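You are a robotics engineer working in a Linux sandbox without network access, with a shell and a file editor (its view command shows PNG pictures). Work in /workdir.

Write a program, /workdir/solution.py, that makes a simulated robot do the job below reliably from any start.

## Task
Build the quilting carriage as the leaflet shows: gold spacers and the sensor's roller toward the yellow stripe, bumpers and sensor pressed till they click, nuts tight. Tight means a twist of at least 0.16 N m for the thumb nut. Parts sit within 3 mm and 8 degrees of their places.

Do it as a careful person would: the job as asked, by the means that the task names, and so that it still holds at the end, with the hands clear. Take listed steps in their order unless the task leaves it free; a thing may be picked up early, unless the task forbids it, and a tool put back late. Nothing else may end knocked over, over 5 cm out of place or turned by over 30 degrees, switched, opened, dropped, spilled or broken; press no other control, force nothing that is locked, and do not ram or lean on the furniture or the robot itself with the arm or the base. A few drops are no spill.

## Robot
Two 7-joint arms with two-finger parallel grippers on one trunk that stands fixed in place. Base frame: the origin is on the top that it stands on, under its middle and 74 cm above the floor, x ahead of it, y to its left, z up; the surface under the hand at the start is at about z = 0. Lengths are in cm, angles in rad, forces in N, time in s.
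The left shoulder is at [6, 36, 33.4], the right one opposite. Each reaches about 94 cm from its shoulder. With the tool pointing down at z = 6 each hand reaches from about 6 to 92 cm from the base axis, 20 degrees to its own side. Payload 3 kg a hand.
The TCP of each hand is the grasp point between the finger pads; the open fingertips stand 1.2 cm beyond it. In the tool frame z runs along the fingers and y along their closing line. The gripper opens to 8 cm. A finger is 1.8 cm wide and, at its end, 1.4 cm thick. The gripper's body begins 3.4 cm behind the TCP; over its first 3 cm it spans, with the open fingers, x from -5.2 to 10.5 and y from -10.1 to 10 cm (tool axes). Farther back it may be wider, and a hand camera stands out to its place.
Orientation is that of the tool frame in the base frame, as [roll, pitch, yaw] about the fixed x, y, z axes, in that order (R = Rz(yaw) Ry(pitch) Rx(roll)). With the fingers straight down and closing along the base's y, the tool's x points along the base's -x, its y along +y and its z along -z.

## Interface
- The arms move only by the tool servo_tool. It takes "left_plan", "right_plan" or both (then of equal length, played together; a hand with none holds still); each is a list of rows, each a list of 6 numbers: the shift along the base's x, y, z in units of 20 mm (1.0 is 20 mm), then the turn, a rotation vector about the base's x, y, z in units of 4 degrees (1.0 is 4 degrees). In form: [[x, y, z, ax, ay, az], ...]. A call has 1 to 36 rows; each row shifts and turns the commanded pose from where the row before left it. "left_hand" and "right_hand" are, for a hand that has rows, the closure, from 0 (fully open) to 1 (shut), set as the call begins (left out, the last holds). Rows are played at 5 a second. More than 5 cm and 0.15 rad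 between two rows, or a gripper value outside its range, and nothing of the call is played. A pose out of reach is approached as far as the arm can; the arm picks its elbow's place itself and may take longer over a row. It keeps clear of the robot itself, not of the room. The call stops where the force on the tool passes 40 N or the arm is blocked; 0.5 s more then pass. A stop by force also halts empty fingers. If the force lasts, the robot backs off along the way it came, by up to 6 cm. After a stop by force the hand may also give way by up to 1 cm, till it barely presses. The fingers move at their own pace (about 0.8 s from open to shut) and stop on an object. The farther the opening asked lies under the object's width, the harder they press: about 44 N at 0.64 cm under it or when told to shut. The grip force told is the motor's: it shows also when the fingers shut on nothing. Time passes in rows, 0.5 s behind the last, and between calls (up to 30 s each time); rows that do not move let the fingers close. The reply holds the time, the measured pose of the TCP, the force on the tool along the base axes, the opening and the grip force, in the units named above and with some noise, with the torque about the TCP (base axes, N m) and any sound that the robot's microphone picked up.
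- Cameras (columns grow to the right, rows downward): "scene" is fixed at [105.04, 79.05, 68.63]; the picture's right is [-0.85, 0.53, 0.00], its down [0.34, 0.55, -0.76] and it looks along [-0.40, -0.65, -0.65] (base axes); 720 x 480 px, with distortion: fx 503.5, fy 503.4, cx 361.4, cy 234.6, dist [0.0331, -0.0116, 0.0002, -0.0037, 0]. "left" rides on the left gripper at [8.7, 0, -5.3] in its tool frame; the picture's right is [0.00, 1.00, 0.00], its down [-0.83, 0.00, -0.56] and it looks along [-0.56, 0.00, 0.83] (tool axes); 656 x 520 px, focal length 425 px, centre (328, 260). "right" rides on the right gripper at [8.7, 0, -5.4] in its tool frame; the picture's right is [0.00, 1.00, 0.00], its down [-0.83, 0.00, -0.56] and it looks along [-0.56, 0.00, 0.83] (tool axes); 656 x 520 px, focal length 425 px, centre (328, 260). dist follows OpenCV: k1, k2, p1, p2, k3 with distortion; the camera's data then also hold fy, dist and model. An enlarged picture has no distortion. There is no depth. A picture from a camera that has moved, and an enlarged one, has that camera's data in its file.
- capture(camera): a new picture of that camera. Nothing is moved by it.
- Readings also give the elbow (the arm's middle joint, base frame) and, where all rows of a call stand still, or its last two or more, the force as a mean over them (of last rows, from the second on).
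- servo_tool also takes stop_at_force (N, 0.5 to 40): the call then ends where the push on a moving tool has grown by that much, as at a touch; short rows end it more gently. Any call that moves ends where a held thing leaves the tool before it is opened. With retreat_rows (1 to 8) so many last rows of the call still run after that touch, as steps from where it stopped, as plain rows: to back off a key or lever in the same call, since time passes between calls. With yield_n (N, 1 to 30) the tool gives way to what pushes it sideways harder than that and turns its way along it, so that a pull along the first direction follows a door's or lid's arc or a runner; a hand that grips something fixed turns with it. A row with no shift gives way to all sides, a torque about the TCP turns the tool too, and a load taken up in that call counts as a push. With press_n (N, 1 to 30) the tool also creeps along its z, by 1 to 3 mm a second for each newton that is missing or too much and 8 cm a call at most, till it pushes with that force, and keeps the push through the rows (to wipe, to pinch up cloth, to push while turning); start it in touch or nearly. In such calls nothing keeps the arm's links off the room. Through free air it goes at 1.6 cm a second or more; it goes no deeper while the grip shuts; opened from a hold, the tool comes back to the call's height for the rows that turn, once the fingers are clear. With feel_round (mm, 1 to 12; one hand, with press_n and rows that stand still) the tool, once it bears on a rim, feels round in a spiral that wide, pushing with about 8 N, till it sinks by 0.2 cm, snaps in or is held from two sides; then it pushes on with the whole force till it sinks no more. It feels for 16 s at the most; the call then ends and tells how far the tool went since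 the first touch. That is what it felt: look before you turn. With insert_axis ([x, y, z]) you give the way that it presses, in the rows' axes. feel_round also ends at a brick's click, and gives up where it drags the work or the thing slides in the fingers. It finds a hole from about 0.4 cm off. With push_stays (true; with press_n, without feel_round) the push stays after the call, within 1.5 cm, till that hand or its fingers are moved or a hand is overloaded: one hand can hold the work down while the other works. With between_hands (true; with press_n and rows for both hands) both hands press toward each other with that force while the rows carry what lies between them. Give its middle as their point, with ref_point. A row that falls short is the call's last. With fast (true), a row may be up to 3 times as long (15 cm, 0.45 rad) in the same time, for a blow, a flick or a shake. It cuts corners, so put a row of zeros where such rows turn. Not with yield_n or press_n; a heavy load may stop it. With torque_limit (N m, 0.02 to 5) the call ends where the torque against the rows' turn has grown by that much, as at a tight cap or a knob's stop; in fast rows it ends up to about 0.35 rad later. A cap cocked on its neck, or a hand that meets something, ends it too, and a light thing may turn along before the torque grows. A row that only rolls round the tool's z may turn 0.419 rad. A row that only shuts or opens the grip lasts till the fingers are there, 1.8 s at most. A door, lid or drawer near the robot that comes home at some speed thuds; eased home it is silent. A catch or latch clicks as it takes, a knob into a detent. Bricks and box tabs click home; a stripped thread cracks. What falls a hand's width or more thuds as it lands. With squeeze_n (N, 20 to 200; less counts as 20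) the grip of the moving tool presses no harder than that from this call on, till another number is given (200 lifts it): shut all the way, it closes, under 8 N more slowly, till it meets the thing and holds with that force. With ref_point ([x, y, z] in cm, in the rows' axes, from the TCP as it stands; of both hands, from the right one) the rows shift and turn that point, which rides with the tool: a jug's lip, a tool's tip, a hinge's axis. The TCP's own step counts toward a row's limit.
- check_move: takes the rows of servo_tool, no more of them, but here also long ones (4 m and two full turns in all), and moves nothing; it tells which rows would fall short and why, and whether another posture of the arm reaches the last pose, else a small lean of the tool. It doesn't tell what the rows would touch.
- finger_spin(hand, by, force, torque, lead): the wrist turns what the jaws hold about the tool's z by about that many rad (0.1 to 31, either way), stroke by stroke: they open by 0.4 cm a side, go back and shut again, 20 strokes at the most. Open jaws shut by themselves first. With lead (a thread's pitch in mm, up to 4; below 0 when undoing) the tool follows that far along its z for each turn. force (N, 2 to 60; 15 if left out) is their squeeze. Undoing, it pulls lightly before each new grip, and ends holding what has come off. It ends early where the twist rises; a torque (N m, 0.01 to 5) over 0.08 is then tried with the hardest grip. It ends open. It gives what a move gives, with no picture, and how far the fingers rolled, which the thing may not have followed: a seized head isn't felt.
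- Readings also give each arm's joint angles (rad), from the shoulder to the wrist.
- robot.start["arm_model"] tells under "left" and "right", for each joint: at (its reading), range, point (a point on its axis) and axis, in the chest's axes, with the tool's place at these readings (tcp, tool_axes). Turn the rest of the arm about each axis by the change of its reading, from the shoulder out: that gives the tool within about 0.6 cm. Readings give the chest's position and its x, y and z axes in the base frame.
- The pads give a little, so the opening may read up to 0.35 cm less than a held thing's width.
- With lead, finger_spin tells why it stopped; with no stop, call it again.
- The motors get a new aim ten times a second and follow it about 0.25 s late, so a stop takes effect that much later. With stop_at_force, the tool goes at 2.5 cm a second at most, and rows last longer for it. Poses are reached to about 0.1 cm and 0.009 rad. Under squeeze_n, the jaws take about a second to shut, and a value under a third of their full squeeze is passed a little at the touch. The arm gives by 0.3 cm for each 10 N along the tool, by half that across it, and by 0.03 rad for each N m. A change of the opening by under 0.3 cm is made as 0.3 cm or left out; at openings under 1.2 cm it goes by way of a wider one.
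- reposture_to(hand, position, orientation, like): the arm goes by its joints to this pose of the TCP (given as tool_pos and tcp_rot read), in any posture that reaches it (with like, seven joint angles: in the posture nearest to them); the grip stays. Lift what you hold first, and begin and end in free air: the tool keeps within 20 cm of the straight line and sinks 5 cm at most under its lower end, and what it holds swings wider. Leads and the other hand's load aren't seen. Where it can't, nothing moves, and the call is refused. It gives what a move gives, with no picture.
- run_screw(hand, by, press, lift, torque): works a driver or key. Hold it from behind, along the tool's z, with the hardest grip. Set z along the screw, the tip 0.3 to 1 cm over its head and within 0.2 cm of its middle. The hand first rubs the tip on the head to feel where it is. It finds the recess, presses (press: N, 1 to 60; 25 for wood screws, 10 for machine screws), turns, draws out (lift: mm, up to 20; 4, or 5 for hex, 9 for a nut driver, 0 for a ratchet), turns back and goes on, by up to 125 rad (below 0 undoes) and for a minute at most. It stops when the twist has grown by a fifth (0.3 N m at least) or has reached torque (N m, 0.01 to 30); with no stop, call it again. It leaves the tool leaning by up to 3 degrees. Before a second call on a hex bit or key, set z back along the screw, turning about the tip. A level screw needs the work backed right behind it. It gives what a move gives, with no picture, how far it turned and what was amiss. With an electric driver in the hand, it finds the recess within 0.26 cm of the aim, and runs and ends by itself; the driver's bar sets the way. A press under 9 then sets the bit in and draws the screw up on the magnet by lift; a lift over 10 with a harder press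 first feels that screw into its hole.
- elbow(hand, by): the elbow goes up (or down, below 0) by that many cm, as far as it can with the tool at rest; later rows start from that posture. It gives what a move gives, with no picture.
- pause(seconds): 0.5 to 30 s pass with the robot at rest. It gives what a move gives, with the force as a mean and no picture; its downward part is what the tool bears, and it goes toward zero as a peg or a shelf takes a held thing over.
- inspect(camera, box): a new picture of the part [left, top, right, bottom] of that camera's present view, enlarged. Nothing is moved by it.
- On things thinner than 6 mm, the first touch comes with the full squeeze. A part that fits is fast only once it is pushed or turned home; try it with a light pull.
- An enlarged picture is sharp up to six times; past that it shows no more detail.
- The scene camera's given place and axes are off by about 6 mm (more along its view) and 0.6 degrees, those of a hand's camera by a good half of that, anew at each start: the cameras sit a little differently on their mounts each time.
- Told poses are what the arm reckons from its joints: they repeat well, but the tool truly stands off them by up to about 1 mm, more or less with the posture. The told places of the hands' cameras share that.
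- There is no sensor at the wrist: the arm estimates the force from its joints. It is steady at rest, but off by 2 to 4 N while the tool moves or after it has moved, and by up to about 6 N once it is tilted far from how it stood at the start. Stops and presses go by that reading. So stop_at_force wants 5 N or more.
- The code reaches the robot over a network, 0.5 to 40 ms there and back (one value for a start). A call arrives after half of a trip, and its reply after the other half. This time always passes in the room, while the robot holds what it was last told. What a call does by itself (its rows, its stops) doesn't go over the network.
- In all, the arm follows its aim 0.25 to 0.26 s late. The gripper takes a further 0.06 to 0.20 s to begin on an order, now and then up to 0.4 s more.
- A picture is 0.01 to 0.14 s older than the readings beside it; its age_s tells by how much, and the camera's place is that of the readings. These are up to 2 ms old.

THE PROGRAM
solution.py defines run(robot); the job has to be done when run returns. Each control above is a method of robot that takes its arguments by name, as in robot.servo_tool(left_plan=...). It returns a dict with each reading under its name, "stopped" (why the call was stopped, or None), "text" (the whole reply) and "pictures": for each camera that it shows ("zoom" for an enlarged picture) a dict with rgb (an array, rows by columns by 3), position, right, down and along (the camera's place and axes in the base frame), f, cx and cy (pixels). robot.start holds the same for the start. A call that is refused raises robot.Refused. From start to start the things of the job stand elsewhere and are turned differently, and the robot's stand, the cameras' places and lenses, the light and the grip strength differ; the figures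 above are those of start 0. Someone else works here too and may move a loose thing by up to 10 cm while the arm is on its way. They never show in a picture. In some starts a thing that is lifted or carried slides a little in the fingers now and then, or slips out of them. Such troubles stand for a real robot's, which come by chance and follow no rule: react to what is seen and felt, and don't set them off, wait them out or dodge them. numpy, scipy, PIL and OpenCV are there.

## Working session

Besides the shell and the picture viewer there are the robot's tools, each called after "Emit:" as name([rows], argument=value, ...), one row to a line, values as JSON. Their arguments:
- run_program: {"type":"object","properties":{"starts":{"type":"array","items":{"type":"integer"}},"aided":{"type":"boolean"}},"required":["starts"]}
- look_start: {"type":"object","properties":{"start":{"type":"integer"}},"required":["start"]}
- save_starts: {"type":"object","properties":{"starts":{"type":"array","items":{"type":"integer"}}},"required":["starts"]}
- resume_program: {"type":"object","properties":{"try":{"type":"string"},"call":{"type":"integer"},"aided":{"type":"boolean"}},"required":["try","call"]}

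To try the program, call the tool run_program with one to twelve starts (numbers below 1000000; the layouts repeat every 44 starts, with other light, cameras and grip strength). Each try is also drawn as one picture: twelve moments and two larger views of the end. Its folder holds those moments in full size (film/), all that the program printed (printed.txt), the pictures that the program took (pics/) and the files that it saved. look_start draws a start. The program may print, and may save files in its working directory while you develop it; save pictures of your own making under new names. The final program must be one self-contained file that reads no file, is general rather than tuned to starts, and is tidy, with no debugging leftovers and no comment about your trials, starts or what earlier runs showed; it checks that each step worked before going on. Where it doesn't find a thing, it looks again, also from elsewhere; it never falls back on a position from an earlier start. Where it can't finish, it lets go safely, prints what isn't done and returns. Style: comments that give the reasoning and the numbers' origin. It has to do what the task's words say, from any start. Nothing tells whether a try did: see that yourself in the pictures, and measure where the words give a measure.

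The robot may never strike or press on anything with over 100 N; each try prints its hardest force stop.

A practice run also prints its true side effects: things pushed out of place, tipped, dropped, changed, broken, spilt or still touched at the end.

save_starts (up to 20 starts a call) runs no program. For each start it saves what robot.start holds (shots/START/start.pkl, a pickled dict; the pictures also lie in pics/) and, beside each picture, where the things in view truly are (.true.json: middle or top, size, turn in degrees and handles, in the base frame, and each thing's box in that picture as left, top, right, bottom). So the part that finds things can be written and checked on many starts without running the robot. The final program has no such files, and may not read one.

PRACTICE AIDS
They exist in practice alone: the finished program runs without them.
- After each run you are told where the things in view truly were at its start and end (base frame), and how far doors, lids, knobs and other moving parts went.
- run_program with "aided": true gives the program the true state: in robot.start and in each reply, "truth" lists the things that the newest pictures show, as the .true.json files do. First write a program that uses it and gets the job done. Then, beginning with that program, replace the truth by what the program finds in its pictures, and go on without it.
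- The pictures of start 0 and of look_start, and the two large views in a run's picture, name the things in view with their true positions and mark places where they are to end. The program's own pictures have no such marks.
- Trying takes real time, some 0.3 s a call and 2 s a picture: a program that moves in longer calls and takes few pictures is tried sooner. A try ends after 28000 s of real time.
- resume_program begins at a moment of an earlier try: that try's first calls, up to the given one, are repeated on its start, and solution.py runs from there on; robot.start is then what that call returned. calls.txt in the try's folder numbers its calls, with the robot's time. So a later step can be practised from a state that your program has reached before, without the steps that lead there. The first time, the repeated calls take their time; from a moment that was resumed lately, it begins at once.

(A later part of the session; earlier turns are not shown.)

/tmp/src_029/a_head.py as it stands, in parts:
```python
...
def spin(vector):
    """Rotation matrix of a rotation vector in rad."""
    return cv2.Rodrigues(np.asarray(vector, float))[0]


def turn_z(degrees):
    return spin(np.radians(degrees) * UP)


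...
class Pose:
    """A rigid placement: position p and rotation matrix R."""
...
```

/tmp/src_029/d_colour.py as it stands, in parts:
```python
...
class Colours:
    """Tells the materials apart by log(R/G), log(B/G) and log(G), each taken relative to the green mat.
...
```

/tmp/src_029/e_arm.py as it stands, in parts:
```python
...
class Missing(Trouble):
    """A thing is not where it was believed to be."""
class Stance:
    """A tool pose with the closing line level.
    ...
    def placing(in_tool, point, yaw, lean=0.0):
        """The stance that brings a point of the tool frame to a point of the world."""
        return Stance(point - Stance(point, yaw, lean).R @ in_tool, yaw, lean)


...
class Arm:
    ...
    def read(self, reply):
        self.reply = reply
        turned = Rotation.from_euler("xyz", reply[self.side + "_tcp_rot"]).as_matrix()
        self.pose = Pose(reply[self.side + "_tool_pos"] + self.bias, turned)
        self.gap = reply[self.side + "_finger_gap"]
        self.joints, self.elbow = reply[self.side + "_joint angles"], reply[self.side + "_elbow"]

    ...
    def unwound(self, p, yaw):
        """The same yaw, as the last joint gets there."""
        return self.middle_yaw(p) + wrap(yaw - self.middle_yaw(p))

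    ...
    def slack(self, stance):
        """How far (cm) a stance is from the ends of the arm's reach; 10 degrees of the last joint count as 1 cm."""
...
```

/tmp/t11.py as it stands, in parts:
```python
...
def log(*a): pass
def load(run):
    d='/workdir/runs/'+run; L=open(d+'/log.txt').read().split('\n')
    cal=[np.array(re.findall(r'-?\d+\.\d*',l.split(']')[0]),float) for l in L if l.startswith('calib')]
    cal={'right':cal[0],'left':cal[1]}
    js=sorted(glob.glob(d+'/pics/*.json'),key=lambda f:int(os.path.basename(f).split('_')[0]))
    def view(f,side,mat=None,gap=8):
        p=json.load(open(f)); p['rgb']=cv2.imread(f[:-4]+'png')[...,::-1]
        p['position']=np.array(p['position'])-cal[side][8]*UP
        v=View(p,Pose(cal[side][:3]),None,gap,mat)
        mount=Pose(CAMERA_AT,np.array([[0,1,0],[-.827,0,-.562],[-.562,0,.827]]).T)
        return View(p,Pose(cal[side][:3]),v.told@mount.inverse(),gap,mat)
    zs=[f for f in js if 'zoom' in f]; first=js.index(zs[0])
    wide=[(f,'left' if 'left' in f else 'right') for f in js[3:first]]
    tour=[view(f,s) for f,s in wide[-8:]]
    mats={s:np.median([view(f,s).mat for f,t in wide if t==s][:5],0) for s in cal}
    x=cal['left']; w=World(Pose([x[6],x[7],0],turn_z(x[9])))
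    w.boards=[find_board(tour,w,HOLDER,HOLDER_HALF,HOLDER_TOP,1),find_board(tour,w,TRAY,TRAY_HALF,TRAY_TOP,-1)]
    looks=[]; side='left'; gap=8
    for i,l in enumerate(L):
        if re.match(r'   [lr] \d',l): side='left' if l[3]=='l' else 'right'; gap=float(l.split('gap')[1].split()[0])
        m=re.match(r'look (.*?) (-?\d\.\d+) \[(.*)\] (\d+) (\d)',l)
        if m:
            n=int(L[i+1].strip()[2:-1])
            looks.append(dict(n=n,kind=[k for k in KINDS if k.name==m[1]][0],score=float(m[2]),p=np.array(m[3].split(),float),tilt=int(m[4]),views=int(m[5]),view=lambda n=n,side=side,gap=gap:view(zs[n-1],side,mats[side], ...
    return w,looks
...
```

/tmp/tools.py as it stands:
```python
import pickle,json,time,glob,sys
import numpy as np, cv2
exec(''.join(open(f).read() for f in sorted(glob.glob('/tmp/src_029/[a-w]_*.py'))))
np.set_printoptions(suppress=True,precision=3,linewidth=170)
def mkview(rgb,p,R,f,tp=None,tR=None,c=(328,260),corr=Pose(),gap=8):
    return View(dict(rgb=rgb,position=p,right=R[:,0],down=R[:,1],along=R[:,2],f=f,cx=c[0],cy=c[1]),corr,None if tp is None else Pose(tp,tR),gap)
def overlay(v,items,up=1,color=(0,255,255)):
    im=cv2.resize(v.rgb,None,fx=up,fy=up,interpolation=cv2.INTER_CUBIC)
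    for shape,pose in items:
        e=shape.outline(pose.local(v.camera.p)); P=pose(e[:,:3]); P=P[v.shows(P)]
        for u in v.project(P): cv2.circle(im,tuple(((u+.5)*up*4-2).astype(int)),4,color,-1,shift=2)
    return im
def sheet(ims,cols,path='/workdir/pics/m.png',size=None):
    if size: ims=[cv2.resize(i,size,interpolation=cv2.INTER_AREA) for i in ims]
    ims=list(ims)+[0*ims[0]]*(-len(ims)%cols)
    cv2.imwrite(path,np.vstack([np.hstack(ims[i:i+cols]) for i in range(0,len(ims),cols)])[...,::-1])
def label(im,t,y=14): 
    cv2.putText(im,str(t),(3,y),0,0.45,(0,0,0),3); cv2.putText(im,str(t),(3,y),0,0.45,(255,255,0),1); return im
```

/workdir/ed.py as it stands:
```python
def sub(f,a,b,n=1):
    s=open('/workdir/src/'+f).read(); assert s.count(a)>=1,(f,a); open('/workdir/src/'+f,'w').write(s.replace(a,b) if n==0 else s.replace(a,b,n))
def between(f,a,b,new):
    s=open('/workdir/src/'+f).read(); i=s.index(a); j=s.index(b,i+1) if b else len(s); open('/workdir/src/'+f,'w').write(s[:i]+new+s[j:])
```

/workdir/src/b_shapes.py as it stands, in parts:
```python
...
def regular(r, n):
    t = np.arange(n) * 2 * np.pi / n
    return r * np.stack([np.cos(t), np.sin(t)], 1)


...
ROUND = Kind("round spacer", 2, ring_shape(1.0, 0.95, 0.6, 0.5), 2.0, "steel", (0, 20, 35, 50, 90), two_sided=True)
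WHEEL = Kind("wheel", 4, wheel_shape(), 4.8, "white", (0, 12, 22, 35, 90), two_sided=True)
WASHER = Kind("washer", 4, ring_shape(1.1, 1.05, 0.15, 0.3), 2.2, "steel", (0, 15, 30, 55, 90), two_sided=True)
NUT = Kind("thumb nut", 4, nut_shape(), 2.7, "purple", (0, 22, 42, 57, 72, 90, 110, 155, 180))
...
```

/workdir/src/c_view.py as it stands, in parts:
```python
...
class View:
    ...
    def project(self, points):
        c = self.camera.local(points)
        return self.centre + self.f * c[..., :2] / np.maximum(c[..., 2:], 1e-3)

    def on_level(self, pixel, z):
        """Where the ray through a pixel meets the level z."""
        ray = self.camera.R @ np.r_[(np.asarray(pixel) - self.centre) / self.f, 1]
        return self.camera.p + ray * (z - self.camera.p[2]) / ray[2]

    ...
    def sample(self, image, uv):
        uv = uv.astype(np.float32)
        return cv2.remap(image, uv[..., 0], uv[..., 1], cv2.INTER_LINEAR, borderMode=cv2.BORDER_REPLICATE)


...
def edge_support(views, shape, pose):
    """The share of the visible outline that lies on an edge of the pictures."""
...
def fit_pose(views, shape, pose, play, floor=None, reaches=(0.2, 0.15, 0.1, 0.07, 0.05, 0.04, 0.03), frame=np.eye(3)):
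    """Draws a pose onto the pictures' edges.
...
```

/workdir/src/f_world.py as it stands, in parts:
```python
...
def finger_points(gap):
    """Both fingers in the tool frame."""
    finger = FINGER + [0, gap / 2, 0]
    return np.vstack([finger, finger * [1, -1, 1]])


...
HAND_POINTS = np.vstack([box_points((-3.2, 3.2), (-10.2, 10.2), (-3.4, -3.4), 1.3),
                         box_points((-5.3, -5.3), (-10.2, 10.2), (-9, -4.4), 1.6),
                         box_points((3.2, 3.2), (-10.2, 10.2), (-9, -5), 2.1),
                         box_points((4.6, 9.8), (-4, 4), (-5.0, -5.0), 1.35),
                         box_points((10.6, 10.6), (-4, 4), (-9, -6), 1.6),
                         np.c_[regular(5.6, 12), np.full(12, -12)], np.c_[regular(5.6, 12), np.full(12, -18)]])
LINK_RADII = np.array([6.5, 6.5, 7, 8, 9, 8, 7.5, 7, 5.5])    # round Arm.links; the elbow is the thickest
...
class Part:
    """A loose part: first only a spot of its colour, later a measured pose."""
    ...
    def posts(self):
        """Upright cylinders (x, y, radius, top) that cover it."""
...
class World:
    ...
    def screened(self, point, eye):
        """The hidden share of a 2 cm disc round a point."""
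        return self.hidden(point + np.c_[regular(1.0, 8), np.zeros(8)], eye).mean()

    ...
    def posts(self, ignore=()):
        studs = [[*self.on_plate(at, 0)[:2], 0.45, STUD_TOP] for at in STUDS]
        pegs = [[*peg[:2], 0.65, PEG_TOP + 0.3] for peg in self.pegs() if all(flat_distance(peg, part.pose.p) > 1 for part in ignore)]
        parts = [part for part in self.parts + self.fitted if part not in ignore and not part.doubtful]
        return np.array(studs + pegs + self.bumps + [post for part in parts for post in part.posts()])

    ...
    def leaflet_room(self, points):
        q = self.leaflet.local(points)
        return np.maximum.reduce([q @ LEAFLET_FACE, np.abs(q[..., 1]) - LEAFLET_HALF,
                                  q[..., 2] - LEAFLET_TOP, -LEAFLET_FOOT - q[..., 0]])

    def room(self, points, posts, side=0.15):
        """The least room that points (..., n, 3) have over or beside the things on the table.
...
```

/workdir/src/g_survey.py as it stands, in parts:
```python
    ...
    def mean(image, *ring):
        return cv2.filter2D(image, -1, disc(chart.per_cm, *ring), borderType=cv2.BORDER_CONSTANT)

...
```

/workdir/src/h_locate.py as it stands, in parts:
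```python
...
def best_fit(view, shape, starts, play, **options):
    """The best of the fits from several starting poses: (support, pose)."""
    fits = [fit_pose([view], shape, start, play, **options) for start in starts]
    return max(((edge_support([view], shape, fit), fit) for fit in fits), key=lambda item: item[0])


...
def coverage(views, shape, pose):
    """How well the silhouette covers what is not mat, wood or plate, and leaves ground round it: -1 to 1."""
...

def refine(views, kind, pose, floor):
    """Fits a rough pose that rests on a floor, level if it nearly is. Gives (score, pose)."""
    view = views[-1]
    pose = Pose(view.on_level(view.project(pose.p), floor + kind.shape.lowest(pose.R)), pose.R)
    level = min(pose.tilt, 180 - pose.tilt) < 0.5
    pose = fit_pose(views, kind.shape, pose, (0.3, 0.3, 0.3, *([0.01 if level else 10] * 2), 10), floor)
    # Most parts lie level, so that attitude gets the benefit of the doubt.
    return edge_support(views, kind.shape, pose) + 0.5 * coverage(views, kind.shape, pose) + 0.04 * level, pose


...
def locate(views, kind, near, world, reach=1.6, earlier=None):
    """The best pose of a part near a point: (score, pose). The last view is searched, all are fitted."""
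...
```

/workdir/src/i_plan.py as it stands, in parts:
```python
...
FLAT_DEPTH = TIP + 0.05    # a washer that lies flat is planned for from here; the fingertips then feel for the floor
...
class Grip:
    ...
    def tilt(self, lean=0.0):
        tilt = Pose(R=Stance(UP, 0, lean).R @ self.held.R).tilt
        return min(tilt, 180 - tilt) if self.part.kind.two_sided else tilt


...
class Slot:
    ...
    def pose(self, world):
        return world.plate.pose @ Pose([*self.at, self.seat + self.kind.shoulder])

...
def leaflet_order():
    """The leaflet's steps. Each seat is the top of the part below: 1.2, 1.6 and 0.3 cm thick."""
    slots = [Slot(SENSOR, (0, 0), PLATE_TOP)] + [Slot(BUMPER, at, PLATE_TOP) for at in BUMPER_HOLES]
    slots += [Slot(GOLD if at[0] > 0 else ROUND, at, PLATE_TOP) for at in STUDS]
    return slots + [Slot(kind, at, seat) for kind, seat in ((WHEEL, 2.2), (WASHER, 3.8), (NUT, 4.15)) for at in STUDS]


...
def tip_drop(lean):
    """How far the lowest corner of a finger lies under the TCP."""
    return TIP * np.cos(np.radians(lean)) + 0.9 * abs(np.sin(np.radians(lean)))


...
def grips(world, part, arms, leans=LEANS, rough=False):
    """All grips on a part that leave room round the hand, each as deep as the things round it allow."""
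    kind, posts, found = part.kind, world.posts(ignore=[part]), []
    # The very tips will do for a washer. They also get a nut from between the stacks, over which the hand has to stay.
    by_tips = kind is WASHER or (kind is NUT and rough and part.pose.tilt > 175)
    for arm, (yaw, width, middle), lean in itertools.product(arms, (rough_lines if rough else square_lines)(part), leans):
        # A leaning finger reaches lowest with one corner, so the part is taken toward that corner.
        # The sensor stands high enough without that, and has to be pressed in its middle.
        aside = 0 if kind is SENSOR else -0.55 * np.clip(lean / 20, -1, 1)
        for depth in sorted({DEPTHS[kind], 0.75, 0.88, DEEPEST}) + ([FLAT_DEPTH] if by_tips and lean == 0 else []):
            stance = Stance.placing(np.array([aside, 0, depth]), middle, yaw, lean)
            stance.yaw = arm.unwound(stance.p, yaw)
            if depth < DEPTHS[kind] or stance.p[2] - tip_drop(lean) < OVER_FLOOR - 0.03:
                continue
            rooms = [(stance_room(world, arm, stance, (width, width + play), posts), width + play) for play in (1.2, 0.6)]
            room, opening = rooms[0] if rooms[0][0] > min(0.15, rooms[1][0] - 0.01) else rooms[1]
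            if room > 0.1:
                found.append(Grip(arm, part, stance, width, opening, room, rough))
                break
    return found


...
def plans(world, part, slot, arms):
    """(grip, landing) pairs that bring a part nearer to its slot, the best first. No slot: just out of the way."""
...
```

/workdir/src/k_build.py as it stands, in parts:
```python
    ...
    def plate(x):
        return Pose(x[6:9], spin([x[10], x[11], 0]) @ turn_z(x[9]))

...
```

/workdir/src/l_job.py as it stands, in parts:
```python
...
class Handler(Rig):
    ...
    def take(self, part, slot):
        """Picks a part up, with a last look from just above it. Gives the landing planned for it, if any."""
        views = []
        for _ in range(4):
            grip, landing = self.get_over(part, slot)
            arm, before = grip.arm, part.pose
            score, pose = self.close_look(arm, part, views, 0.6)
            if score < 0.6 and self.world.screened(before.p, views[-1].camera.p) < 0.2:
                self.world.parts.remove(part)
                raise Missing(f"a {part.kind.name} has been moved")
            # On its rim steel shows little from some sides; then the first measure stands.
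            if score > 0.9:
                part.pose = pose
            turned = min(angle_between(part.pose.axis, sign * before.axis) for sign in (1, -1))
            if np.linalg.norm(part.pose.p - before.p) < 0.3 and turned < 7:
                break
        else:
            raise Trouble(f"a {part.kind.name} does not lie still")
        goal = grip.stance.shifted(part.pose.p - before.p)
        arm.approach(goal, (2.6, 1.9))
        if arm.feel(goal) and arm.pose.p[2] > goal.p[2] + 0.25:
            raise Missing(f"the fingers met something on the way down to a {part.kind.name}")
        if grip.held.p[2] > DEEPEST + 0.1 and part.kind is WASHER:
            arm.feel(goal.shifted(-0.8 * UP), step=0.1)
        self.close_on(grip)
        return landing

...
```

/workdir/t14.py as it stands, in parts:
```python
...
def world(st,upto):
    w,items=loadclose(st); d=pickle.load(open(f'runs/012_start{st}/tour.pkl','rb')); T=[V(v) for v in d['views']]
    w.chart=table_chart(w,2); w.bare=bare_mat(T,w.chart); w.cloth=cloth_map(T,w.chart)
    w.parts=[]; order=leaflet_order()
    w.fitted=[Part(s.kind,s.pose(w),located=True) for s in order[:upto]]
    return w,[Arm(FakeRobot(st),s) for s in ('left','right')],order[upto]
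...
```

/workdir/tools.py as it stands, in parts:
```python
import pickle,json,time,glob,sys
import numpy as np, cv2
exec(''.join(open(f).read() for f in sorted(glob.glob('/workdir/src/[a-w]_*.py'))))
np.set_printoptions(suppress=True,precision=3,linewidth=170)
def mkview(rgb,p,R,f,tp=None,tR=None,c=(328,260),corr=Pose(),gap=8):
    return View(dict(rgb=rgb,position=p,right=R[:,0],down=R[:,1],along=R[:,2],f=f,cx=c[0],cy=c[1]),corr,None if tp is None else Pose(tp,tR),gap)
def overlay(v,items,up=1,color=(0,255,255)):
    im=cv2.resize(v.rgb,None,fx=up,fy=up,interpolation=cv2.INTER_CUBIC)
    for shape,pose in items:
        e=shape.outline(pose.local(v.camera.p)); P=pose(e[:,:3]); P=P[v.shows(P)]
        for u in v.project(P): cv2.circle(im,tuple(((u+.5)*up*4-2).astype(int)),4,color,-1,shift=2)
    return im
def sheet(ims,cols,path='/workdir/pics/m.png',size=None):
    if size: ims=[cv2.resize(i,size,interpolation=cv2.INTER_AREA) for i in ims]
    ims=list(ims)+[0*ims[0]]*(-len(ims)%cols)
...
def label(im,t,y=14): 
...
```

View /workdir/pics/m.png

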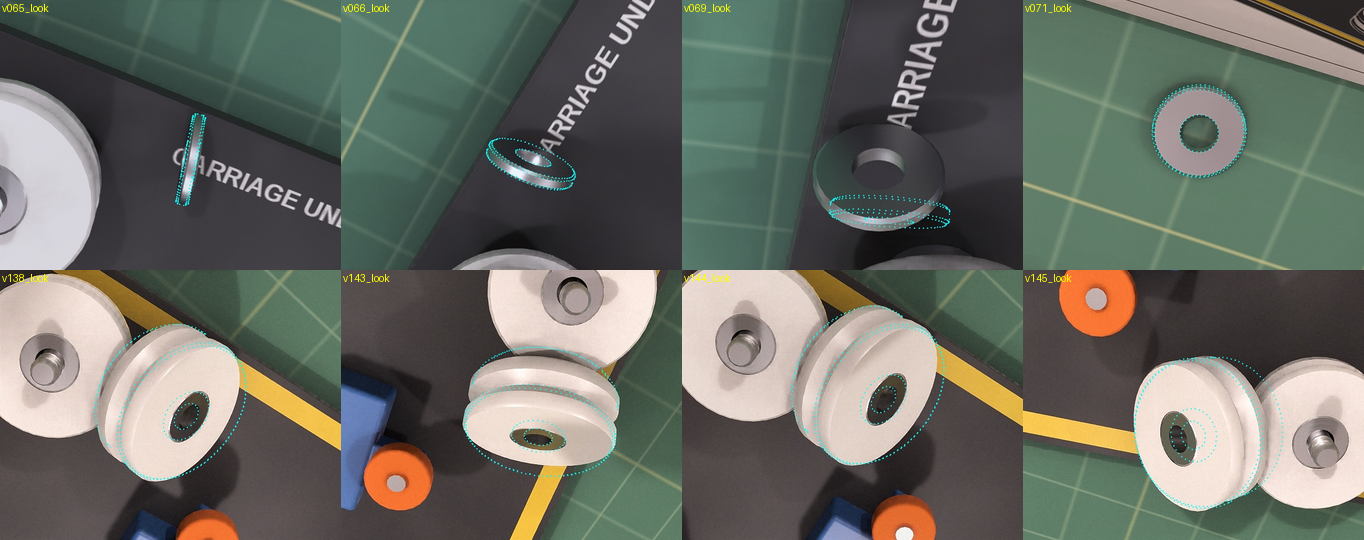

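```bash
cd /workdir && cp -r src /tmp/src_030 && cat > /tmp/e1.py <<'EOF'
from ed import *
sub('src/b_shapes.py','"white", (0, 12, 22, 35, 90)','"white", (0, 12, 22, 35, 52, 70, 90)')
sub('src/h_locate.py','''def refine(views, kind, pose, floor):''','''def brass_on_top(view, pose):
    """The share of a nut's top face that looks like its brass boss: the knob has the same outline from both ends."""
    if pose.axis @ (view.camera.p - pose.p) < 0:
        return 0.0
    face = view.project(pose(np.c_[regular(0.7, 12), np.full(12, NUT.above)]))
    return Colours(view.sample(view.smooth, face[None]), view.mat).yellow.mean()


def refine(views, kind, pose, floor):''')
sub('src/h_locate.py','''    # Most parts lie level, so that attitude gets the benefit of the doubt.
    return edge_support(views, kind.shape, pose) + 0.5 * coverage(views, kind.shape, pose) + 0.04 * level, pose''','''    score = edge_support(views, kind.shape, pose) + 0.5 * coverage(views, kind.shape, pose)
    if kind is NUT:
        score -= brass_on_top(view, pose)
    return score + 0.04 * level, pose    # most parts lie level, so that attitude gets the benefit of the doubt''')
sub('src/l_job.py','''            if score < 0.6 and self.world.screened(before.p, views[-1].camera.p) < 0.2:
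                self.world.parts.remove(part)
                raise Missing(f"a {part.kind.name} has been moved")
            # On its rim steel shows little from some sides; then the first measure stands.
            if score > 0.9:
                part.pose = pose
''','''            # Steel on its rim mirrors the ground, and a stack may be in the line of sight; then the first measure stands.
            if score > 0.9:
                part.pose = pose
            elif score < 0.6 and edge_support(views[-1:], part.kind.shape, before) < 0.4 \\
                    and self.world.screened(before.p, views[-1].camera.p) < 0.2:
                self.world.parts.remove(part)
                raise Missing(f"a {part.kind.name} has been moved")
''')
sub('src/i_plan.py','''([FLAT_DEPTH] if by_tips and lean == 0 else []):''','''([FLAT_DEPTH + abs(lean) / 150] if by_tips and abs(lean) <= 15 else []):''')
EOF
PYTHONPATH=. python /tmp/e1.py && cat > t16.py <<'EOF'
from t14 import *
st=sys.argv[1]
w,arms,slot=world(st,15); kind=slot.kind
for d in (1.2,1.6,2.0,2.5,3.0,4.0):
  for y in (0,12,-12):
    part=Part(kind,Pose(w.leaflet([d,y,0.15])),located=True); w.parts=[part]; t=time.time()
    g,l=next(plans(w,part,slot,arms),(None,None))
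    print(d,y,'->',g and (g.arm.side,round(g.stance.yaw),g.stance.lean,round(float(g.opening),1),round(float(g.room),2),g.held.p.round(2),g.rough),l and (l.stance.p.round(1),l.stance.lean,round(g.tilt(l.stance.lean))),f'{time.time()-t:.1f}s')
EOF
python t16.py 3; python t16.py 10
```

```text
Traceback (most recent call last):
  File "/tmp/e1.py", line 2, in <module>
    sub('src/b_shapes.py','"white", (0, 12, 22, 35, 90)','"white", (0, 12, 22, 35, 52, 70, 90)')
    ~~~^^^^^^^^^^^^^^^^^^^^^^^^^^^^^^^^^^^^^^^^^^^^^^^^^^^^^^^^^^^^^^^^^^^^^^^^^^^^^^^^^^^^^^^^^
  File "/workdir/ed.py", line 2, in sub
    s=open('/workdir/src/'+f).read(); assert s.count(a)>=1,(f,a); open('/workdir/src/'+f,'w').write(s.replace(a,b) if n==0 else s.replace(a,b,n))
      ~~~~^^^^^^^^^^^^^^^^^^^
FileNotFoundError: [Errno 2] No such file or directory: '/workdir/src/src/b_shapes.py'
python3.13: can't open file '/workdir/t16.py': [Errno 2] No such file or directory
python3.13: can't open file '/workdir/t16.py': [Errno 2] No such file or directory
```

```bash
cd /workdir && sed -i "s#'src/#'#g" /tmp/e1.py && PYTHONPATH=. python /tmp/e1.py && cat > t16.py <<'EOF'
from t14 import *
st=sys.argv[1]
w,arms,slot=world(st,15); kind=slot.kind
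for d in (1.2,1.6,2.0,2.5,3.0,4.0):
  for y in (0,12,-12):
    part=Part(kind,Pose(w.leaflet([d,y,0.15])),located=True); w.parts=[part]; t=time.time()
    g,l=next(plans(w,part,slot,arms),(None,None))
    print(d,y,'->',g and (g.arm.side,round(g.stance.yaw),g.stance.lean,round(float(g.opening),1),round(float(g.room),2),g.held.p.round(2),g.rough),l and (l.stance.p.round(1),l.stance.lean,round(g.tilt(l.stance.lean))),f'{time.time()-t:.1f}s')
EOF
python t16.py 3; python t16.py 10
```

```text
1.2 0 -> None None 0.4s
1.2 12 -> None None 0.4s
1.2 -12 -> None None 0.4s
1.6 0 -> None None 0.4s
1.6 12 -> None None 0.4s
1.6 -12 -> None None 0.4s
2.0 0 -> None None 0.4s
2.0 12 -> None None 0.4s
2.0 -12 -> None None 0.4s
2.5 0 -> None None 0.4s
2.5 12 -> None None 0.4s
2.5 -12 -> None None 0.4s
3.0 0 -> None None 0.4s
3.0 12 -> None None 0.4s
3.0 -12 -> None None 0.4s
4.0 0 -> None None 0.4s
4.0 12 -> None None 0.4s
4.0 -12 -> None None 0.4s
1.2 0 -> None None 0.4s
1.2 12 -> None None 0.4s
1.2 -12 -> None None 0.3s
1.6 0 -> None None 0.3s
1.6 12 -> None None 0.3s
1.6 -12 -> None None 0.3s
2.0 0 -> None None 0.3s
2.0 12 -> None None 0.3s
2.0 -12 -> None None 0.3s
2.5 0 -> None None 0.3s
2.5 12 -> None None 0.3s
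2.5 -12 -> None None 0.3s
3.0 0 -> None None 0.3s
3.0 12 -> None None 0.3s
3.0 -12 -> None None 0.3s
4.0 0 -> None None 0.3s
4.0 12 -> None None 0.3s
4.0 -12 -> None None 0.3s
```

```bash
cd /workdir && cat > t17.py <<'EOF'
from t14 import *
st=sys.argv[1]
w,arms,slot=world(st,15); kind=slot.kind
print(w.leaflet.p,w.leaflet.yaw,w.plate.pose.p,w.plate.pose.yaw, arms[0].shoulder)
for d in (2.0,4.0,6.0):
  y=0
  part=Part(kind,Pose(w.leaflet([d,y,0.15])),located=True); w.parts=[part]; posts=w.posts(ignore=[part])
  for arm in arms:
   for lean in (-15,0,15):
    best=[]
    for yaw in range(0,360,15):
        aside=-0.55*np.clip(lean/20,-1,1)
        s=Stance.placing(np.array([aside,0,FLAT_DEPTH+abs(lean)/150]),part.pose.p,yaw,lean); s.yaw=arm.unwound(s.p,yaw)
        hand,links=s.pose(HAND_POINTS),arm.links(s)
        r=(round(float(arm.slack(s)),1),round(float(w.room(s.pose(finger_points(3.4)),posts,side=.1)),2),round(float(w.room(hand,posts,side=.7)),2),round(float((w.leaflet_room(links)-LINK_RADII).min()),1),round(float(s.p[2]-tip_drop(lean)),2))
        best.append((min(r[:4]),yaw,r))
    print(d,arm.side,lean,sorted(best)[-1])
EOF
python t17.py 3; python t17.py 10
```

```text
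[34.254 11.541  0.   ] 0.5196875183824874 [57.725 15.377  0.   ] 4.519687518382487 [ 5.99 36.   33.39]
2.0 left -15 (0.18, 180, (5.6, 0.18, 1.02, 3.6, 0.17))
2.0 left 0 (-2.7, 180, (5.6, 0.24, -0.79, -2.7, 0.2))
2.0 left 15 (-1.68, 0, (6.8, 0.18, -1.68, 3.6, 0.17))
2.0 right -15 (0.18, 180, (6.7, 0.18, 1.02, 6.8, 0.17))
2.0 right 0 (-0.79, 180, (6.7, 0.24, -0.79, 2.2, 0.2))
2.0 right 15 (-1.68, 0, (4.9, 0.18, -1.68, 6.8, 0.17))
4.0 left -15 (0.74, 195, (6.9, 1.3, 0.74, 5.2, 0.17))
4.0 left 0 (-0.9, 180, (5.4, 1.98, 0.94, -0.9, 0.2))
4.0 left 15 (0.05, 0, (7.0, 1.91, 0.05, 5.3, 0.17))
4.0 right -15 (0.74, 195, (5.8, 1.3, 0.74, 8.3, 0.17))
4.0 right 0 (0.94, 180, (6.9, 1.98, 0.94, 3.7, 0.2))
4.0 right 15 (0.05, 0, (5.1, 1.91, 0.05, 8.4, 0.17))
6.0 left -15 (0.67, 210, (8.2, 2.49, 0.67, 6.5, 0.17))
6.0 left 0 (0.8, 180, (5.2, 3.71, 1.63, 0.8, 0.2))
6.0 left 15 (1.78, 0, (7.2, 3.65, 1.78, 6.8, 0.17))
6.0 right -15 (0.67, 210, (4.1, 2.49, 0.67, 9.0, 0.17))
6.0 right 0 (1.63, 180, (7.1, 3.71, 1.63, 5.3, 0.2))
6.0 right 15 (1.78, 0, (5.3, 3.65, 1.78, 9.3, 0.17))
[33.467 12.456  0.   ] -7.653878848905663 [56.726 15.619  0.   ] -3.6538788489056646 [ 5.99 36.   33.4 ]
2.0 left -15 (-0.13, 165, (4.1, -0.13, 0.0, 3.6, 0.17))
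2.0 left 0 (-2.6, 180, (5.6, -0.08, -1.84, -2.6, 0.2))
2.0 left 15 (-2.04, 345, (8.3, -0.13, -2.04, 3.6, 0.17))
2.0 right -15 (-0.13, 165, (6.6, -0.13, 0.0, 7.3, 0.17))
2.0 right 0 (-1.8, 165, (6.6, -0.07, -1.8, 3.3, 0.2))
2.0 right 15 (-2.04, 345, (3.3, -0.13, -2.04, 7.3, 0.17))
4.0 left -15 (0.05, 180, (5.4, 1.59, 0.05, 5.6, 0.17))
4.0 left 0 (-0.8, 180, (5.4, 1.65, -0.11, -0.8, 0.2))
4.0 left 15 (-0.31, 345, (8.5, 1.6, -0.31, 5.4, 0.17))
4.0 right -15 (0.05, 180, (6.8, 1.59, 0.05, 9.3, 0.17))
4.0 right 0 (-0.07, 165, (6.8, 1.66, -0.07, 4.8, 0.2))
4.0 right 15 (-0.31, 345, (3.5, 1.6, -0.31, 8.9, 0.17))
6.0 left -15 (0.05, 195, (6.8, 2.72, 0.05, 6.8, 0.17))
6.0 left 0 (1.0, 180, (5.3, 3.38, 1.3, 1.0, 0.2))
6.0 left 15 (1.43, 345, (8.6, 3.34, 1.43, 6.8, 0.17))
6.0 right -15 (0.05, 195, (5.7, 2.72, 0.05, 10.9, 0.17))
6.0 right 0 (1.3, 180, (7.0, 3.38, 1.3, 6.3, 0.2))
6.0 right 15 (1.43, 345, (3.7, 3.34, 1.43, 10.5, 0.17))
```

```bash
cd /workdir && sed -i 's/world(st,15)/world(st,12)/' t16.py t17.py; python t16.py 3 | cut -c1-150 & python t16.py 10 > /tmp/o10; wait; cut -c1-150 /tmp/o10
```

```text
1.2 0 -> None None 0.7s
1.2 12 -> None None 0.7s
1.2 -12 -> None None 0.7s
1.6 0 -> None None 0.7s
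1.6 12 -> None None 0.7s
1.6 -12 -> None None 0.7s
2.0 0 -> ('right', 180, -15.0, 3.4, 0.18, array([0.41, 0.  , 1.45]), False) (array([ 51.2, -11. ,   2.5]), -15.0, 0) 0.4s
2.0 12 -> ('right', 180, -15.0, 3.4, 0.18, array([0.41, 0.  , 1.45]), False) (array([ 53.2, -11. ,   2.5]), -15.0, 0) 0.4s
2.0 -12 -> ('left', -180, -15.0, 3.4, 0.18, array([0.41, 0.  , 1.45]), False) (array([ 51.2, -11. ,   2.5]), -15.0, 0) 0.4s
2.5 0 -> ('right', 180, -15.0, 3.4, 0.61, array([0.41, 0.  , 1.45]), False) (array([ 51.2, -11. ,   2.5]), -15.0, 0) 0.4s
2.5 12 -> ('right', 180, -15.0, 3.4, 0.61, array([0.41, 0.  , 1.45]), False) (array([ 53.2, -11. ,   2.5]), -15.0, 0) 0.4s
2.5 -12 -> ('left', -180, -15.0, 3.4, 0.61, array([0.41, 0.  , 1.45]), False) (array([ 51.2, -11. ,   2.5]), -15.0, 0) 0.4s
3.0 0 -> ('right', 180, -15.0, 3.4, 0.66, array([0.41, 0.  , 1.45]), False) (array([ 51.2, -11. ,   2.5]), -15.0, 0) 0.4s
3.0 12 -> ('right', 180, -15.0, 3.4, 0.52, array([0.41, 0.  , 1.45]), False) (array([ 53.2, -11. ,   2.5]), -15.0, 0) 0.4s
3.0 -12 -> ('left', -180, -15.0, 3.4, 1.05, array([0.41, 0.  , 1.45]), False) (array([ 51.2, -11. ,   2.5]), -15.0, 0) 0.4s
4.0 0 -> ('right', 180, 0.0, 3.4, 0.79, array([0.  , 0.  , 1.35]), False) None 0.1s
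4.0 12 -> ('right', 180, 0.0, 3.4, 0.79, array([0.  , 0.  , 1.35]), False) None 0.1s
4.0 -12 -> ('right', 180, 0.0, 3.4, 0.79, array([0.  , 0.  , 1.35]), False) None 0.1s
1.2 0 -> None None 0.7s
1.2 12 -> None None 0.7s
1.2 -12 -> None None 0.6s
1.6 0 -> None None 0.7s
1.6 12 -> None None 0.7s
1.6 -12 -> None None 0.7s
2.0 0 -> None None 0.7s
2.0 12 -> None None 0.8s
2.0 -12 -> None None 0.7s
2.5 0 -> ('right', 165, -15.0, 3.4, 0.29, array([0.41, 0.  , 1.45]), False) (array([ 50.9, -10. ,   2.5]), -15.0, 0) 0.4s
2.5 12 -> ('right', 180, -15.0, 3.4, 0.23, array([0.41, 0.  , 1.45]), False) (array([ 52.9, -10. ,   2.5]), -15.0, 0) 0.4s
2.5 -12 -> ('right', 165, -15.0, 3.4, 0.29, array([0.41, 0.  , 1.45]), False) (array([ 50.9, -10. ,   2.5]), -15.0, 0) 0.4s
3.0 0 -> ('right', 165, -15.0, 3.4, 0.66, array([0.41, 0.  , 1.45]), False) (array([ 50.9, -10. ,   2.5]), -15.0, 0) 0.4s
3.0 12 -> None None 0.9s
3.0 -12 -> ('right', 165, -15.0, 3.4, 0.72, array([0.41, 0.  , 1.45]), False) (array([ 50.9, -10. ,   2.5]), -15.0, 0) 0.4s
4.0 0 -> ('right', 165, 0.0, 3.4, 0.38, array([-0.7 ,  0.  ,  1.35]), True) (array([ 51.6, -10.4,   2.4]), 0.0, 0) 1.1s
4.0 12 -> ('right', 165, 0.0, 3.4, 0.38, array([-0.7 ,  0.  ,  1.35]), True) (array([ 53.6, -10.4,   2.4]), 0.0, 0) 1.1s
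4.0 -12 -> ('right', 165, -15.0, 3.4, 1.59, array([ 0.41, -0.  ,  1.45]), False) (array([ 50.9, -10. ,   2.5]), -15.0, 0) 0.5s
```

```bash
cd /workdir && cat > t18.py <<'EOF'
from t11 import *
ims=[]
for run,ns,upto in (('030_start43',(138,143,144,145),8),('030_start35',(98,99,100),16),('030_start38',(65,66,69),12)):
    w,looks=load(run); L=open('runs/'+run+'/log.txt').read().split('\n')
    for n in ns:
        i=L.index(f'    [v{n:03d}]'); pl=[l for l in L[:i] if l.startswith('plate')][-1]
        x=np.array(re.findall(r'-?\d+\.\d*',pl),float); w.plate.pose=Pose([x[1],x[2],0],turn_z(x[4]))
        k=sum(l.startswith('=====') and l[:40]!=m[:40] for l,m in zip([l for l in L[:i] if l.startswith('=====')],['']+[l for l in L[:i] if l.startswith('=====')]))-1
        w.fitted=[Part(s.kind,s.pose(w),located=True) for s in leaflet_order()[:k]]
        l=[l for l in looks if l['n']==n][0]; v=l['view'](); near=v.on_level((328,260),min(l['p'][2],3))
        t=time.time(); s,p=locate([v],l['kind'],near,w,1.6)
        print(run,n,k,l['kind'].name,'was',l['score'],l['p'],l['tilt'],'now',round(s,2),p.p.round(2),round(p.tilt),round(time.time()-t,1),flush=True)
        if n==66: keep=p
        if n==69: print('support',edge_support([v],WASHER.shape,keep))
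        ims.append(label(overlay(v,[(l['kind'].shape,p)]),f"{run} {n} {s:.2f}"))
sheet(ims,5,size=(270,214))
EOF
python t18.py
```

```text
030_start43 138 10 wheel was 0.54 [61.39 19.16  3.02] 36 now 1.15 [61.41 19.23  3.28] 48 0.6
030_start43 143 10 wheel was 0.66 [61.59 19.16  3.  ] 35 now 1.27 [61.5  19.24  3.28] 48 0.7
030_start43 144 10 wheel was 0.59 [61.4  19.17  2.99] 35 now 0.99 [61.43 19.24  3.3 ] 49 0.7
030_start43 145 10 wheel was 0.47 [61.45 19.62  2.96] 34 now 1.12 [61.5  19.3   3.27] 48 0.7
030_start35 98 17 thumb nut was 1.33 [56.57 21.45  1.55] 180 now 1.33 [56.67 21.6   1.55] 180 0.5
030_start35 99 17 thumb nut was 1.27 [56.23 21.13  2.05] 0 now 1.27 [56.5  21.41  1.55] 180 0.5
030_start35 100 17 thumb nut was 1.28 [56.23 21.13  2.05] 0 now 1.29 [56.51 21.39  1.55] 180 0.5
030_start38 65 11 washer was 1.02 [47.77 10.42  2.1 ] 86 now 0.79 [47.71 10.61  1.1 ] 87 0.2
030_start38 66 11 washer was 0.96 [47.78 10.4   2.1 ] 90 now 0.8 [47.91 10.34  1.98] 57 0.4
030_start38 69 11 washer was 0.51 [48.24  8.97  1.67] 31 now 0.49 [47.85  8.76  1.65] 29 0.4
support 0.2418413434231855
```

View /workdir/pics/m.png

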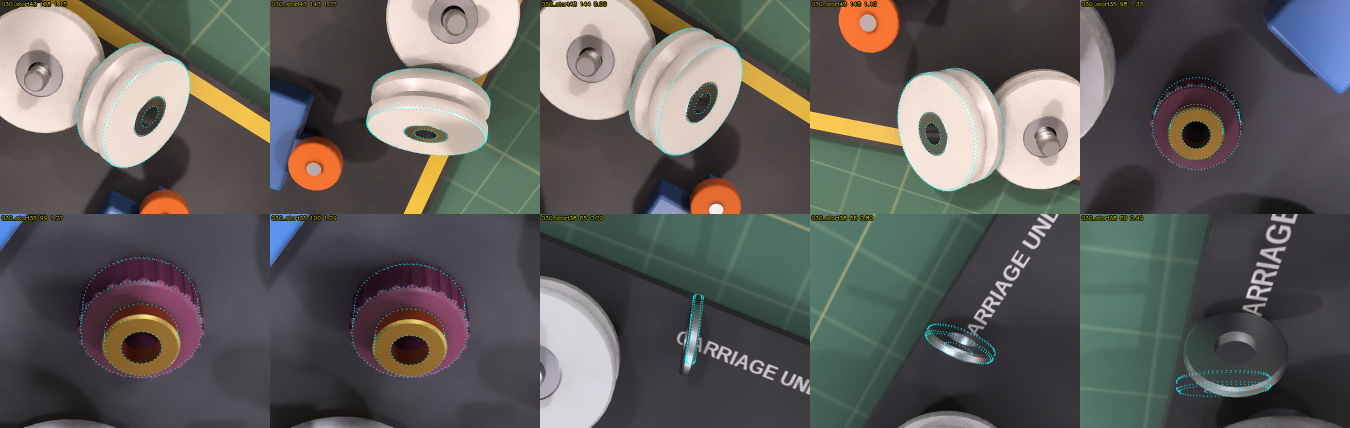

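```bash
cd /workdir && cat >> t18.py <<'EOF'
for az in range(0,180,10):
    R=turn_z(az)@spin([0,np.pi/2,0])
    for dx in (-.2,0,.2):
      for dy in (-.2,0,.2):
        q=fit_pose([v],WASHER.shape,Pose([47.8+dx,10.41+dy,2.1],R),(.3,.3,.01,5,5,10)); s=edge_support([v],WASHER.shape,q)
        if s>.45: print(az,dx,dy,round(s,2),q.p,round(q.tilt),coverage([v],WASHER.shape,q))
EOF
python t18.py | tail -8
```

```text
110 0 0 0.85 [47.808 10.469  2.1  ] 91 -1.0
110 0 0.2 0.86 [47.812 10.474  2.1  ] 91 -1.0
110 0.2 0 0.7 [47.865 10.432  2.1  ] 94 -1.0
110 0.2 0.2 0.68 [47.862 10.508  2.1  ] 90 -1.0
120 0 0 0.6 [47.781 10.449  2.1  ] 88 -1.0
120 0 0.2 0.54 [47.799 10.547  2.1  ] 90 -1.0
120 0.2 0 0.5 [47.895 10.41   2.1  ] 92 -1.0
120 0.2 0.2 0.49 [47.918 10.512  2.1  ] 90 -1.0
```

```bash
cd /workdir && cat > /tmp/e2.py <<'EOF'
from ed import *
sub('l_job.py','''            elif score < 0.6 and edge_support(views[-1:], part.kind.shape, before) < 0.4 \\
                    and self.world.screened(before.p, views[-1].camera.p) < 0.2:
''','''            elif score < 0.6 and self.world.screened(before.p, views[-1].camera.p) < 0.2 \\
                    and best_fit(views[-1], part.kind.shape, [before], (0.1, 0.1, 0.1, 3, 3, 3))[0] < 0.6:
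''')
EOF
PYTHONPATH=. python /tmp/e2.py; cat build.sh; for f in src/[a-w]_*.py; do awk -v f=$(basename $f) 'length>120 && !/^ *(log|show)\(/ {print f":"NR": "$0}' $f; done | grep -v a_log | wc -l; for f in src/[a-w]_*.py; do awk -v f=$(basename $f) 'length>128 && !/^ *(log|show)\(/ {print f":"NR": "$0}' $f; done | grep -v a_log | wc -l; python -c "import pyflakes" ; python -c "import black"; python -c "import pycodestyle"
```

```text
#!/bin/bash
cd /workdir; cat src/[a-w]_*.py $1 > solution.py; python3 -m py_compile solution.py
59
27Traceback (most recent call last):
  File "<string>", line 1, in <module>
    import pyflakes
ModuleNotFoundError: No module named 'pyflakes'
Traceback (most recent call last):
  File "<string>", line 1, in <module>
    import black
ModuleNotFoundError: No module named 'black'
Traceback (most recent call last):
  File "<string>", line 1, in <module>
    import pycodestyle
ModuleNotFoundError: No module named 'pycodestyle'
```

```bash
cd /workdir && for f in src/[b-w]_*.py; do awk -v f=$(basename $f) 'length>120 && !/^ *(log|show)\(/ {print substr(f,1,1)":"NR": "$0}' $f; done
```

```text
b:148:         shape.circle(face, sign * half).circle(0.45, sign * half, 1.5).circle(radius, sign * (half - 0.05), side_weight / 2)
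b:167:     return stud_shape().circle(2.33, -1.3, 0.3).circle(2.4, -1.37, 0.15).cylinder(2.4, -1.7, -1.37, 0.5).cylinder(2.33, -1.7, -1.3, 0)
b:226:             rolls = (0,) if level else (0, 15, 30, 45) if self.period == 60 else (0, 90, 270) if self.period and tilt == 90 else (0,)
b:227:             for azimuth, roll in itertools.product(range(0, max(self.period, 1), 10) if level else range(0, 360, 15), rolls):
b:234: SENSOR = Kind("sensor", 1, sensor_shape(), 4.4, "azure", (0, 15, -15, 27, -27, 50, -50, -90, 90, -165), 360, shoulder=0.85)
c:87:     known = view.sample(view.masked, found[None])[0] > 0    # another thing's edge tells nothing for this one, and little against it
e:114:         return np.vstack([np.linspace(wrist, elbow, 5), np.linspace(elbow, self.shoulder, 5)[1:-1], wrist + 7.5 * right])
e:127:         """Goes to a stance by the joints, with the third and fifth at 0, which puts the elbow on top. Tells if it could."""
e:131:             self.read(self.robot.reposture_to(hand=self.side, position=(stance.p - self.bias).tolist(), like=like.tolist(),
e:171:         if self.holding and (self.gap < 0.8 or "left the tool" in (self.reply["stopped"] or "")):    # no part is that thin
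e:243:             picture = self.robot.inspect(camera=self.side, box=[int(v) for v in (*corner, *(corner + box))])["pictures"]["zoom"]
f:137:         levels |= {round(top, 2) for x, y, r, top in self.fitted_posts() if flat_distance(point, (x, y)) < r + reach - kind.radius}
f:158:         pegs = [[*peg[:2], 0.65, PEG_TOP + 0.3] for peg in self.pegs() if all(flat_distance(peg, part.pose.p) > 1 for part in ignore)]
f:202:         fingers = np.vstack([finger_points(arm.gap), box_points((-2.4, 2.4), (-2.4, 2.4), (0, 2.3), 1.2)[:None if carried else 0]])
f:222:                 if all(margin(step) > needed for step in steps_along(path, 2.5, 15)[:-1]) and arm.can_follow(path + [goal]):
g:73:         found = sorted(((best[i, j], chart.point((i, j), levels[stack[:, i, j].argmax()])) for i, j in np.argwhere(peaks)),
g:75:         spots[colour] = [spot for k, spot in enumerate(found) if all(flat_distance(spot[1], p) > r for _, p in found[:k])]
g:88:             own = [(score * (0.5 if kind is WASHER and world.loose(ROUND) and not on_peg else 1), point) for (score, point), on_peg in zip(own, pegged)
h:18:         self.channels = [np.pad(cv2.GaussianBlur(strength * np.cos(direction - k * np.pi / 8) ** 8, (0, 0), 0.7), self.margin)
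h:20:         # A board's edge is stronger than dull steel's, so where the ground is known, a part's middle should not be on it.
h:21:         filled = np.zeros_like(strength) if view.ground is None else cv2.resize(1 - view.ground.astype(np.float32), strength.shape[::-1])
h:33:         terms = zip(cells, [self.channels[k] for k in bins] + [self.filled], np.r_[edges[:, 6] / edges[:, 6].sum(), 0.3])
h:56:         if score > 0.6 * found[0][0] and len(rivals) < 3 + 2 * kind.two_sided and all(angle_between(pose.axis, axis) > 25 for axis in rivals):
h:99:     # On the plate a part may also lie on or before fitted ones. The stripe and the sensor's roller are as yellow as brass.
h:100:     fitted = view.silhouette([part.pose(part.kind.shape.hull * 1.05) for part in world.fitted] + world.patch(STRIPE, 0.25)) > 0
h:116:     fits = [refine(views, kind, pose, floor) for pose in poses for floor in world.floors_near(pose.p, kind.radius, kind)]
h:118:     score, pose = max(((score - 0.4 * out_of_sight, pose) for (score, pose), out_of_sight in zip(fits, buried)), key=lambda fit: fit[0])
i:53:         self.mark = {SENSOR: holes_shape(0.34, SENSOR_HOLES), BUMPER: holes_shape(0.44), WASHER: STACK, NUT: STACK}.get(kind, STUD)
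i:115:     for arm, (yaw, width, middle), lean in itertools.product(arms, (rough_lines if rough else square_lines)(part), leans):
i:119:         for depth in sorted({DEPTHS[kind], 0.75, 0.88, DEEPEST}) + ([FLAT_DEPTH + abs(lean) / 150] if by_tips and abs(lean) <= 15 else []):
i:124:             rooms = [(stance_room(world, arm, stance, (width, width + play), posts), width + play) for play in (1.2, 0.6)]
i:143:     return abs(stance.yaw - arm.stance.yaw) / 400 + 0.2 * arm.parked + 0.3 * max(0, 2.5 - slack) + 0.04 * max(0, 8 - slack)
i:154:         + grip.rough * (abs(grip.held.p[0]) + grip.width / 2) + world.screened(grip.origin.p, grip.stance.pose(CAMERA_AT) + 5 * UP)
i:168:     """The TCP's height for letting go. The fingertips stop 1.5 mm over the seat, so a washer falls the last of the way."""
i:188:         return abs(stance.yaw - grip.stance.yaw) / 400 - min(room, 0.4) + (abs(twist - 70) / 100 if slot.kind is NUT else abs(twist) / 600)
i:205:     """Stands a held bumper in a spare hole of the holder board. The stem's play lets it right itself from 20 degrees."""
i:223:     for grip in sorted(steep, key=lambda grip: grip.tilt(-33) / 15 - 2 * min(grip.room, 0.3) + effort(grip.arm, grip.stance)):
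i:238:     merit = np.minimum(radius, 6.5) - 0.05 * flat_distance(points.T, world.plate.pose.p) - 0.02 * flat_distance(points.T, part.pose.p)
i:242:         if radius[k] > part.kind.radius + 2 and len(spots) < 14 and all(flat_distance(point, other) > 5 for other in spots + [part.pose.p]) \
i:243:                 and any(arm.slack(Stance(point + 5 * UP, arm.middle_yaw(point) + turn, lean)) > 2 for turn in (-135, -45, 45, 135)):
i:273:             unrest = abs(left - 90) / 15 if part.kind is BUMPER else left / 15 + 5 * (left > SETTLES) + 5 * (left > TOPPLES)
i:277:         way = (grip.arm.side, round(lean / 15), round(grip.stance.yaw / 90) if part.level else round(grip.pitch(lean) / 30))
i:297:             return not (part.mountable or part.kind is BUMPER) or any(grip.room > 0.15 for grip, _ in itertools.islice(next_plans(), 3))
k:7:     starts = [edges.slide(shape, rough @ Pose(z * UP, turn_z(turn))) for rough in (guess, spot_plate([view])) if rough is not None
k:49:         """Takes a hand aside and unwinds its arm. Where no straight way leads there, it rises and goes by its joints."""
k:83:             if arm.slack(stance) > 0.5 and all(angle_between(eye - point, view.camera.p - point) > 18 for view in unlike) \
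k:133:                 pose = fit_plate(views[-1], plate_shape(), sightings[-1][1] if sightings else self.world.plate.pose, loosely=True)
k:170:                 points = points[~view.shows(points, border=25) | hidden | (np.linalg.norm(points - view.camera.p, axis=1) > 55)]
l:70:             # Steel on its rim mirrors the ground, and a stack may be in the line of sight; then the first measure stands.
l:116:         for starts, play in (([taken], (0.06, 0.06, 0.06, 1, 3, 3)), (sunk, (0.03, 0.06, 0.15, 1, 3, 3)), (slid, (0.2, 0.06, 0.2, 2, 8, 3))):
l:156:             goal = Stance.placing(grip.held(STEM_TIP), hole + farther * unit(ray * [1, 1, 0]), landing.stance.yaw, landing.stance.lean)
l:179:         lean = min(range(-30, 41, 10), key=lambda lean: abs(lean) if grip.part.kind is BUMPER or grip.rough else grip.tilt(lean))
l:218:         """Finds and measures the handiest part for a slot. One that is unaccounted for may lie in the way, so it comes first."""
l:267: TORQUE = 0.28    # N m: the task's 0.16 and the 0.1 by which the wrist's reading may be off; the fingers slip at 0.3 to 0.4
l:312:         """Feels round with a part that stands on a rim, which leaves the hand over `height`. Tells whether it went in."""
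l:344:         """Runs the nut between the fingers down about `way` rad, tightens it and lifts off. `seat` is the TCP's last place."""
l:387:         starts = [edges.slide(kind.shape, seated @ Pose(R=turn_z(turn)))[1] for turn in ((0, 15, 30, 45) if kind is GOLD else (0,))]
l:394:             starts = [Pose([at[0] + x, at[1] + y, z]) for at in (pose.p, seated.p) for x, y in itertools.product((0, -0.3, 0.3), repeat=2)]
l:458:         if all(self.insist(step, 3) for step in (self.find_plate, lambda: self.calibrate(right), lambda: self.calibrate(left), self.survey)):
```

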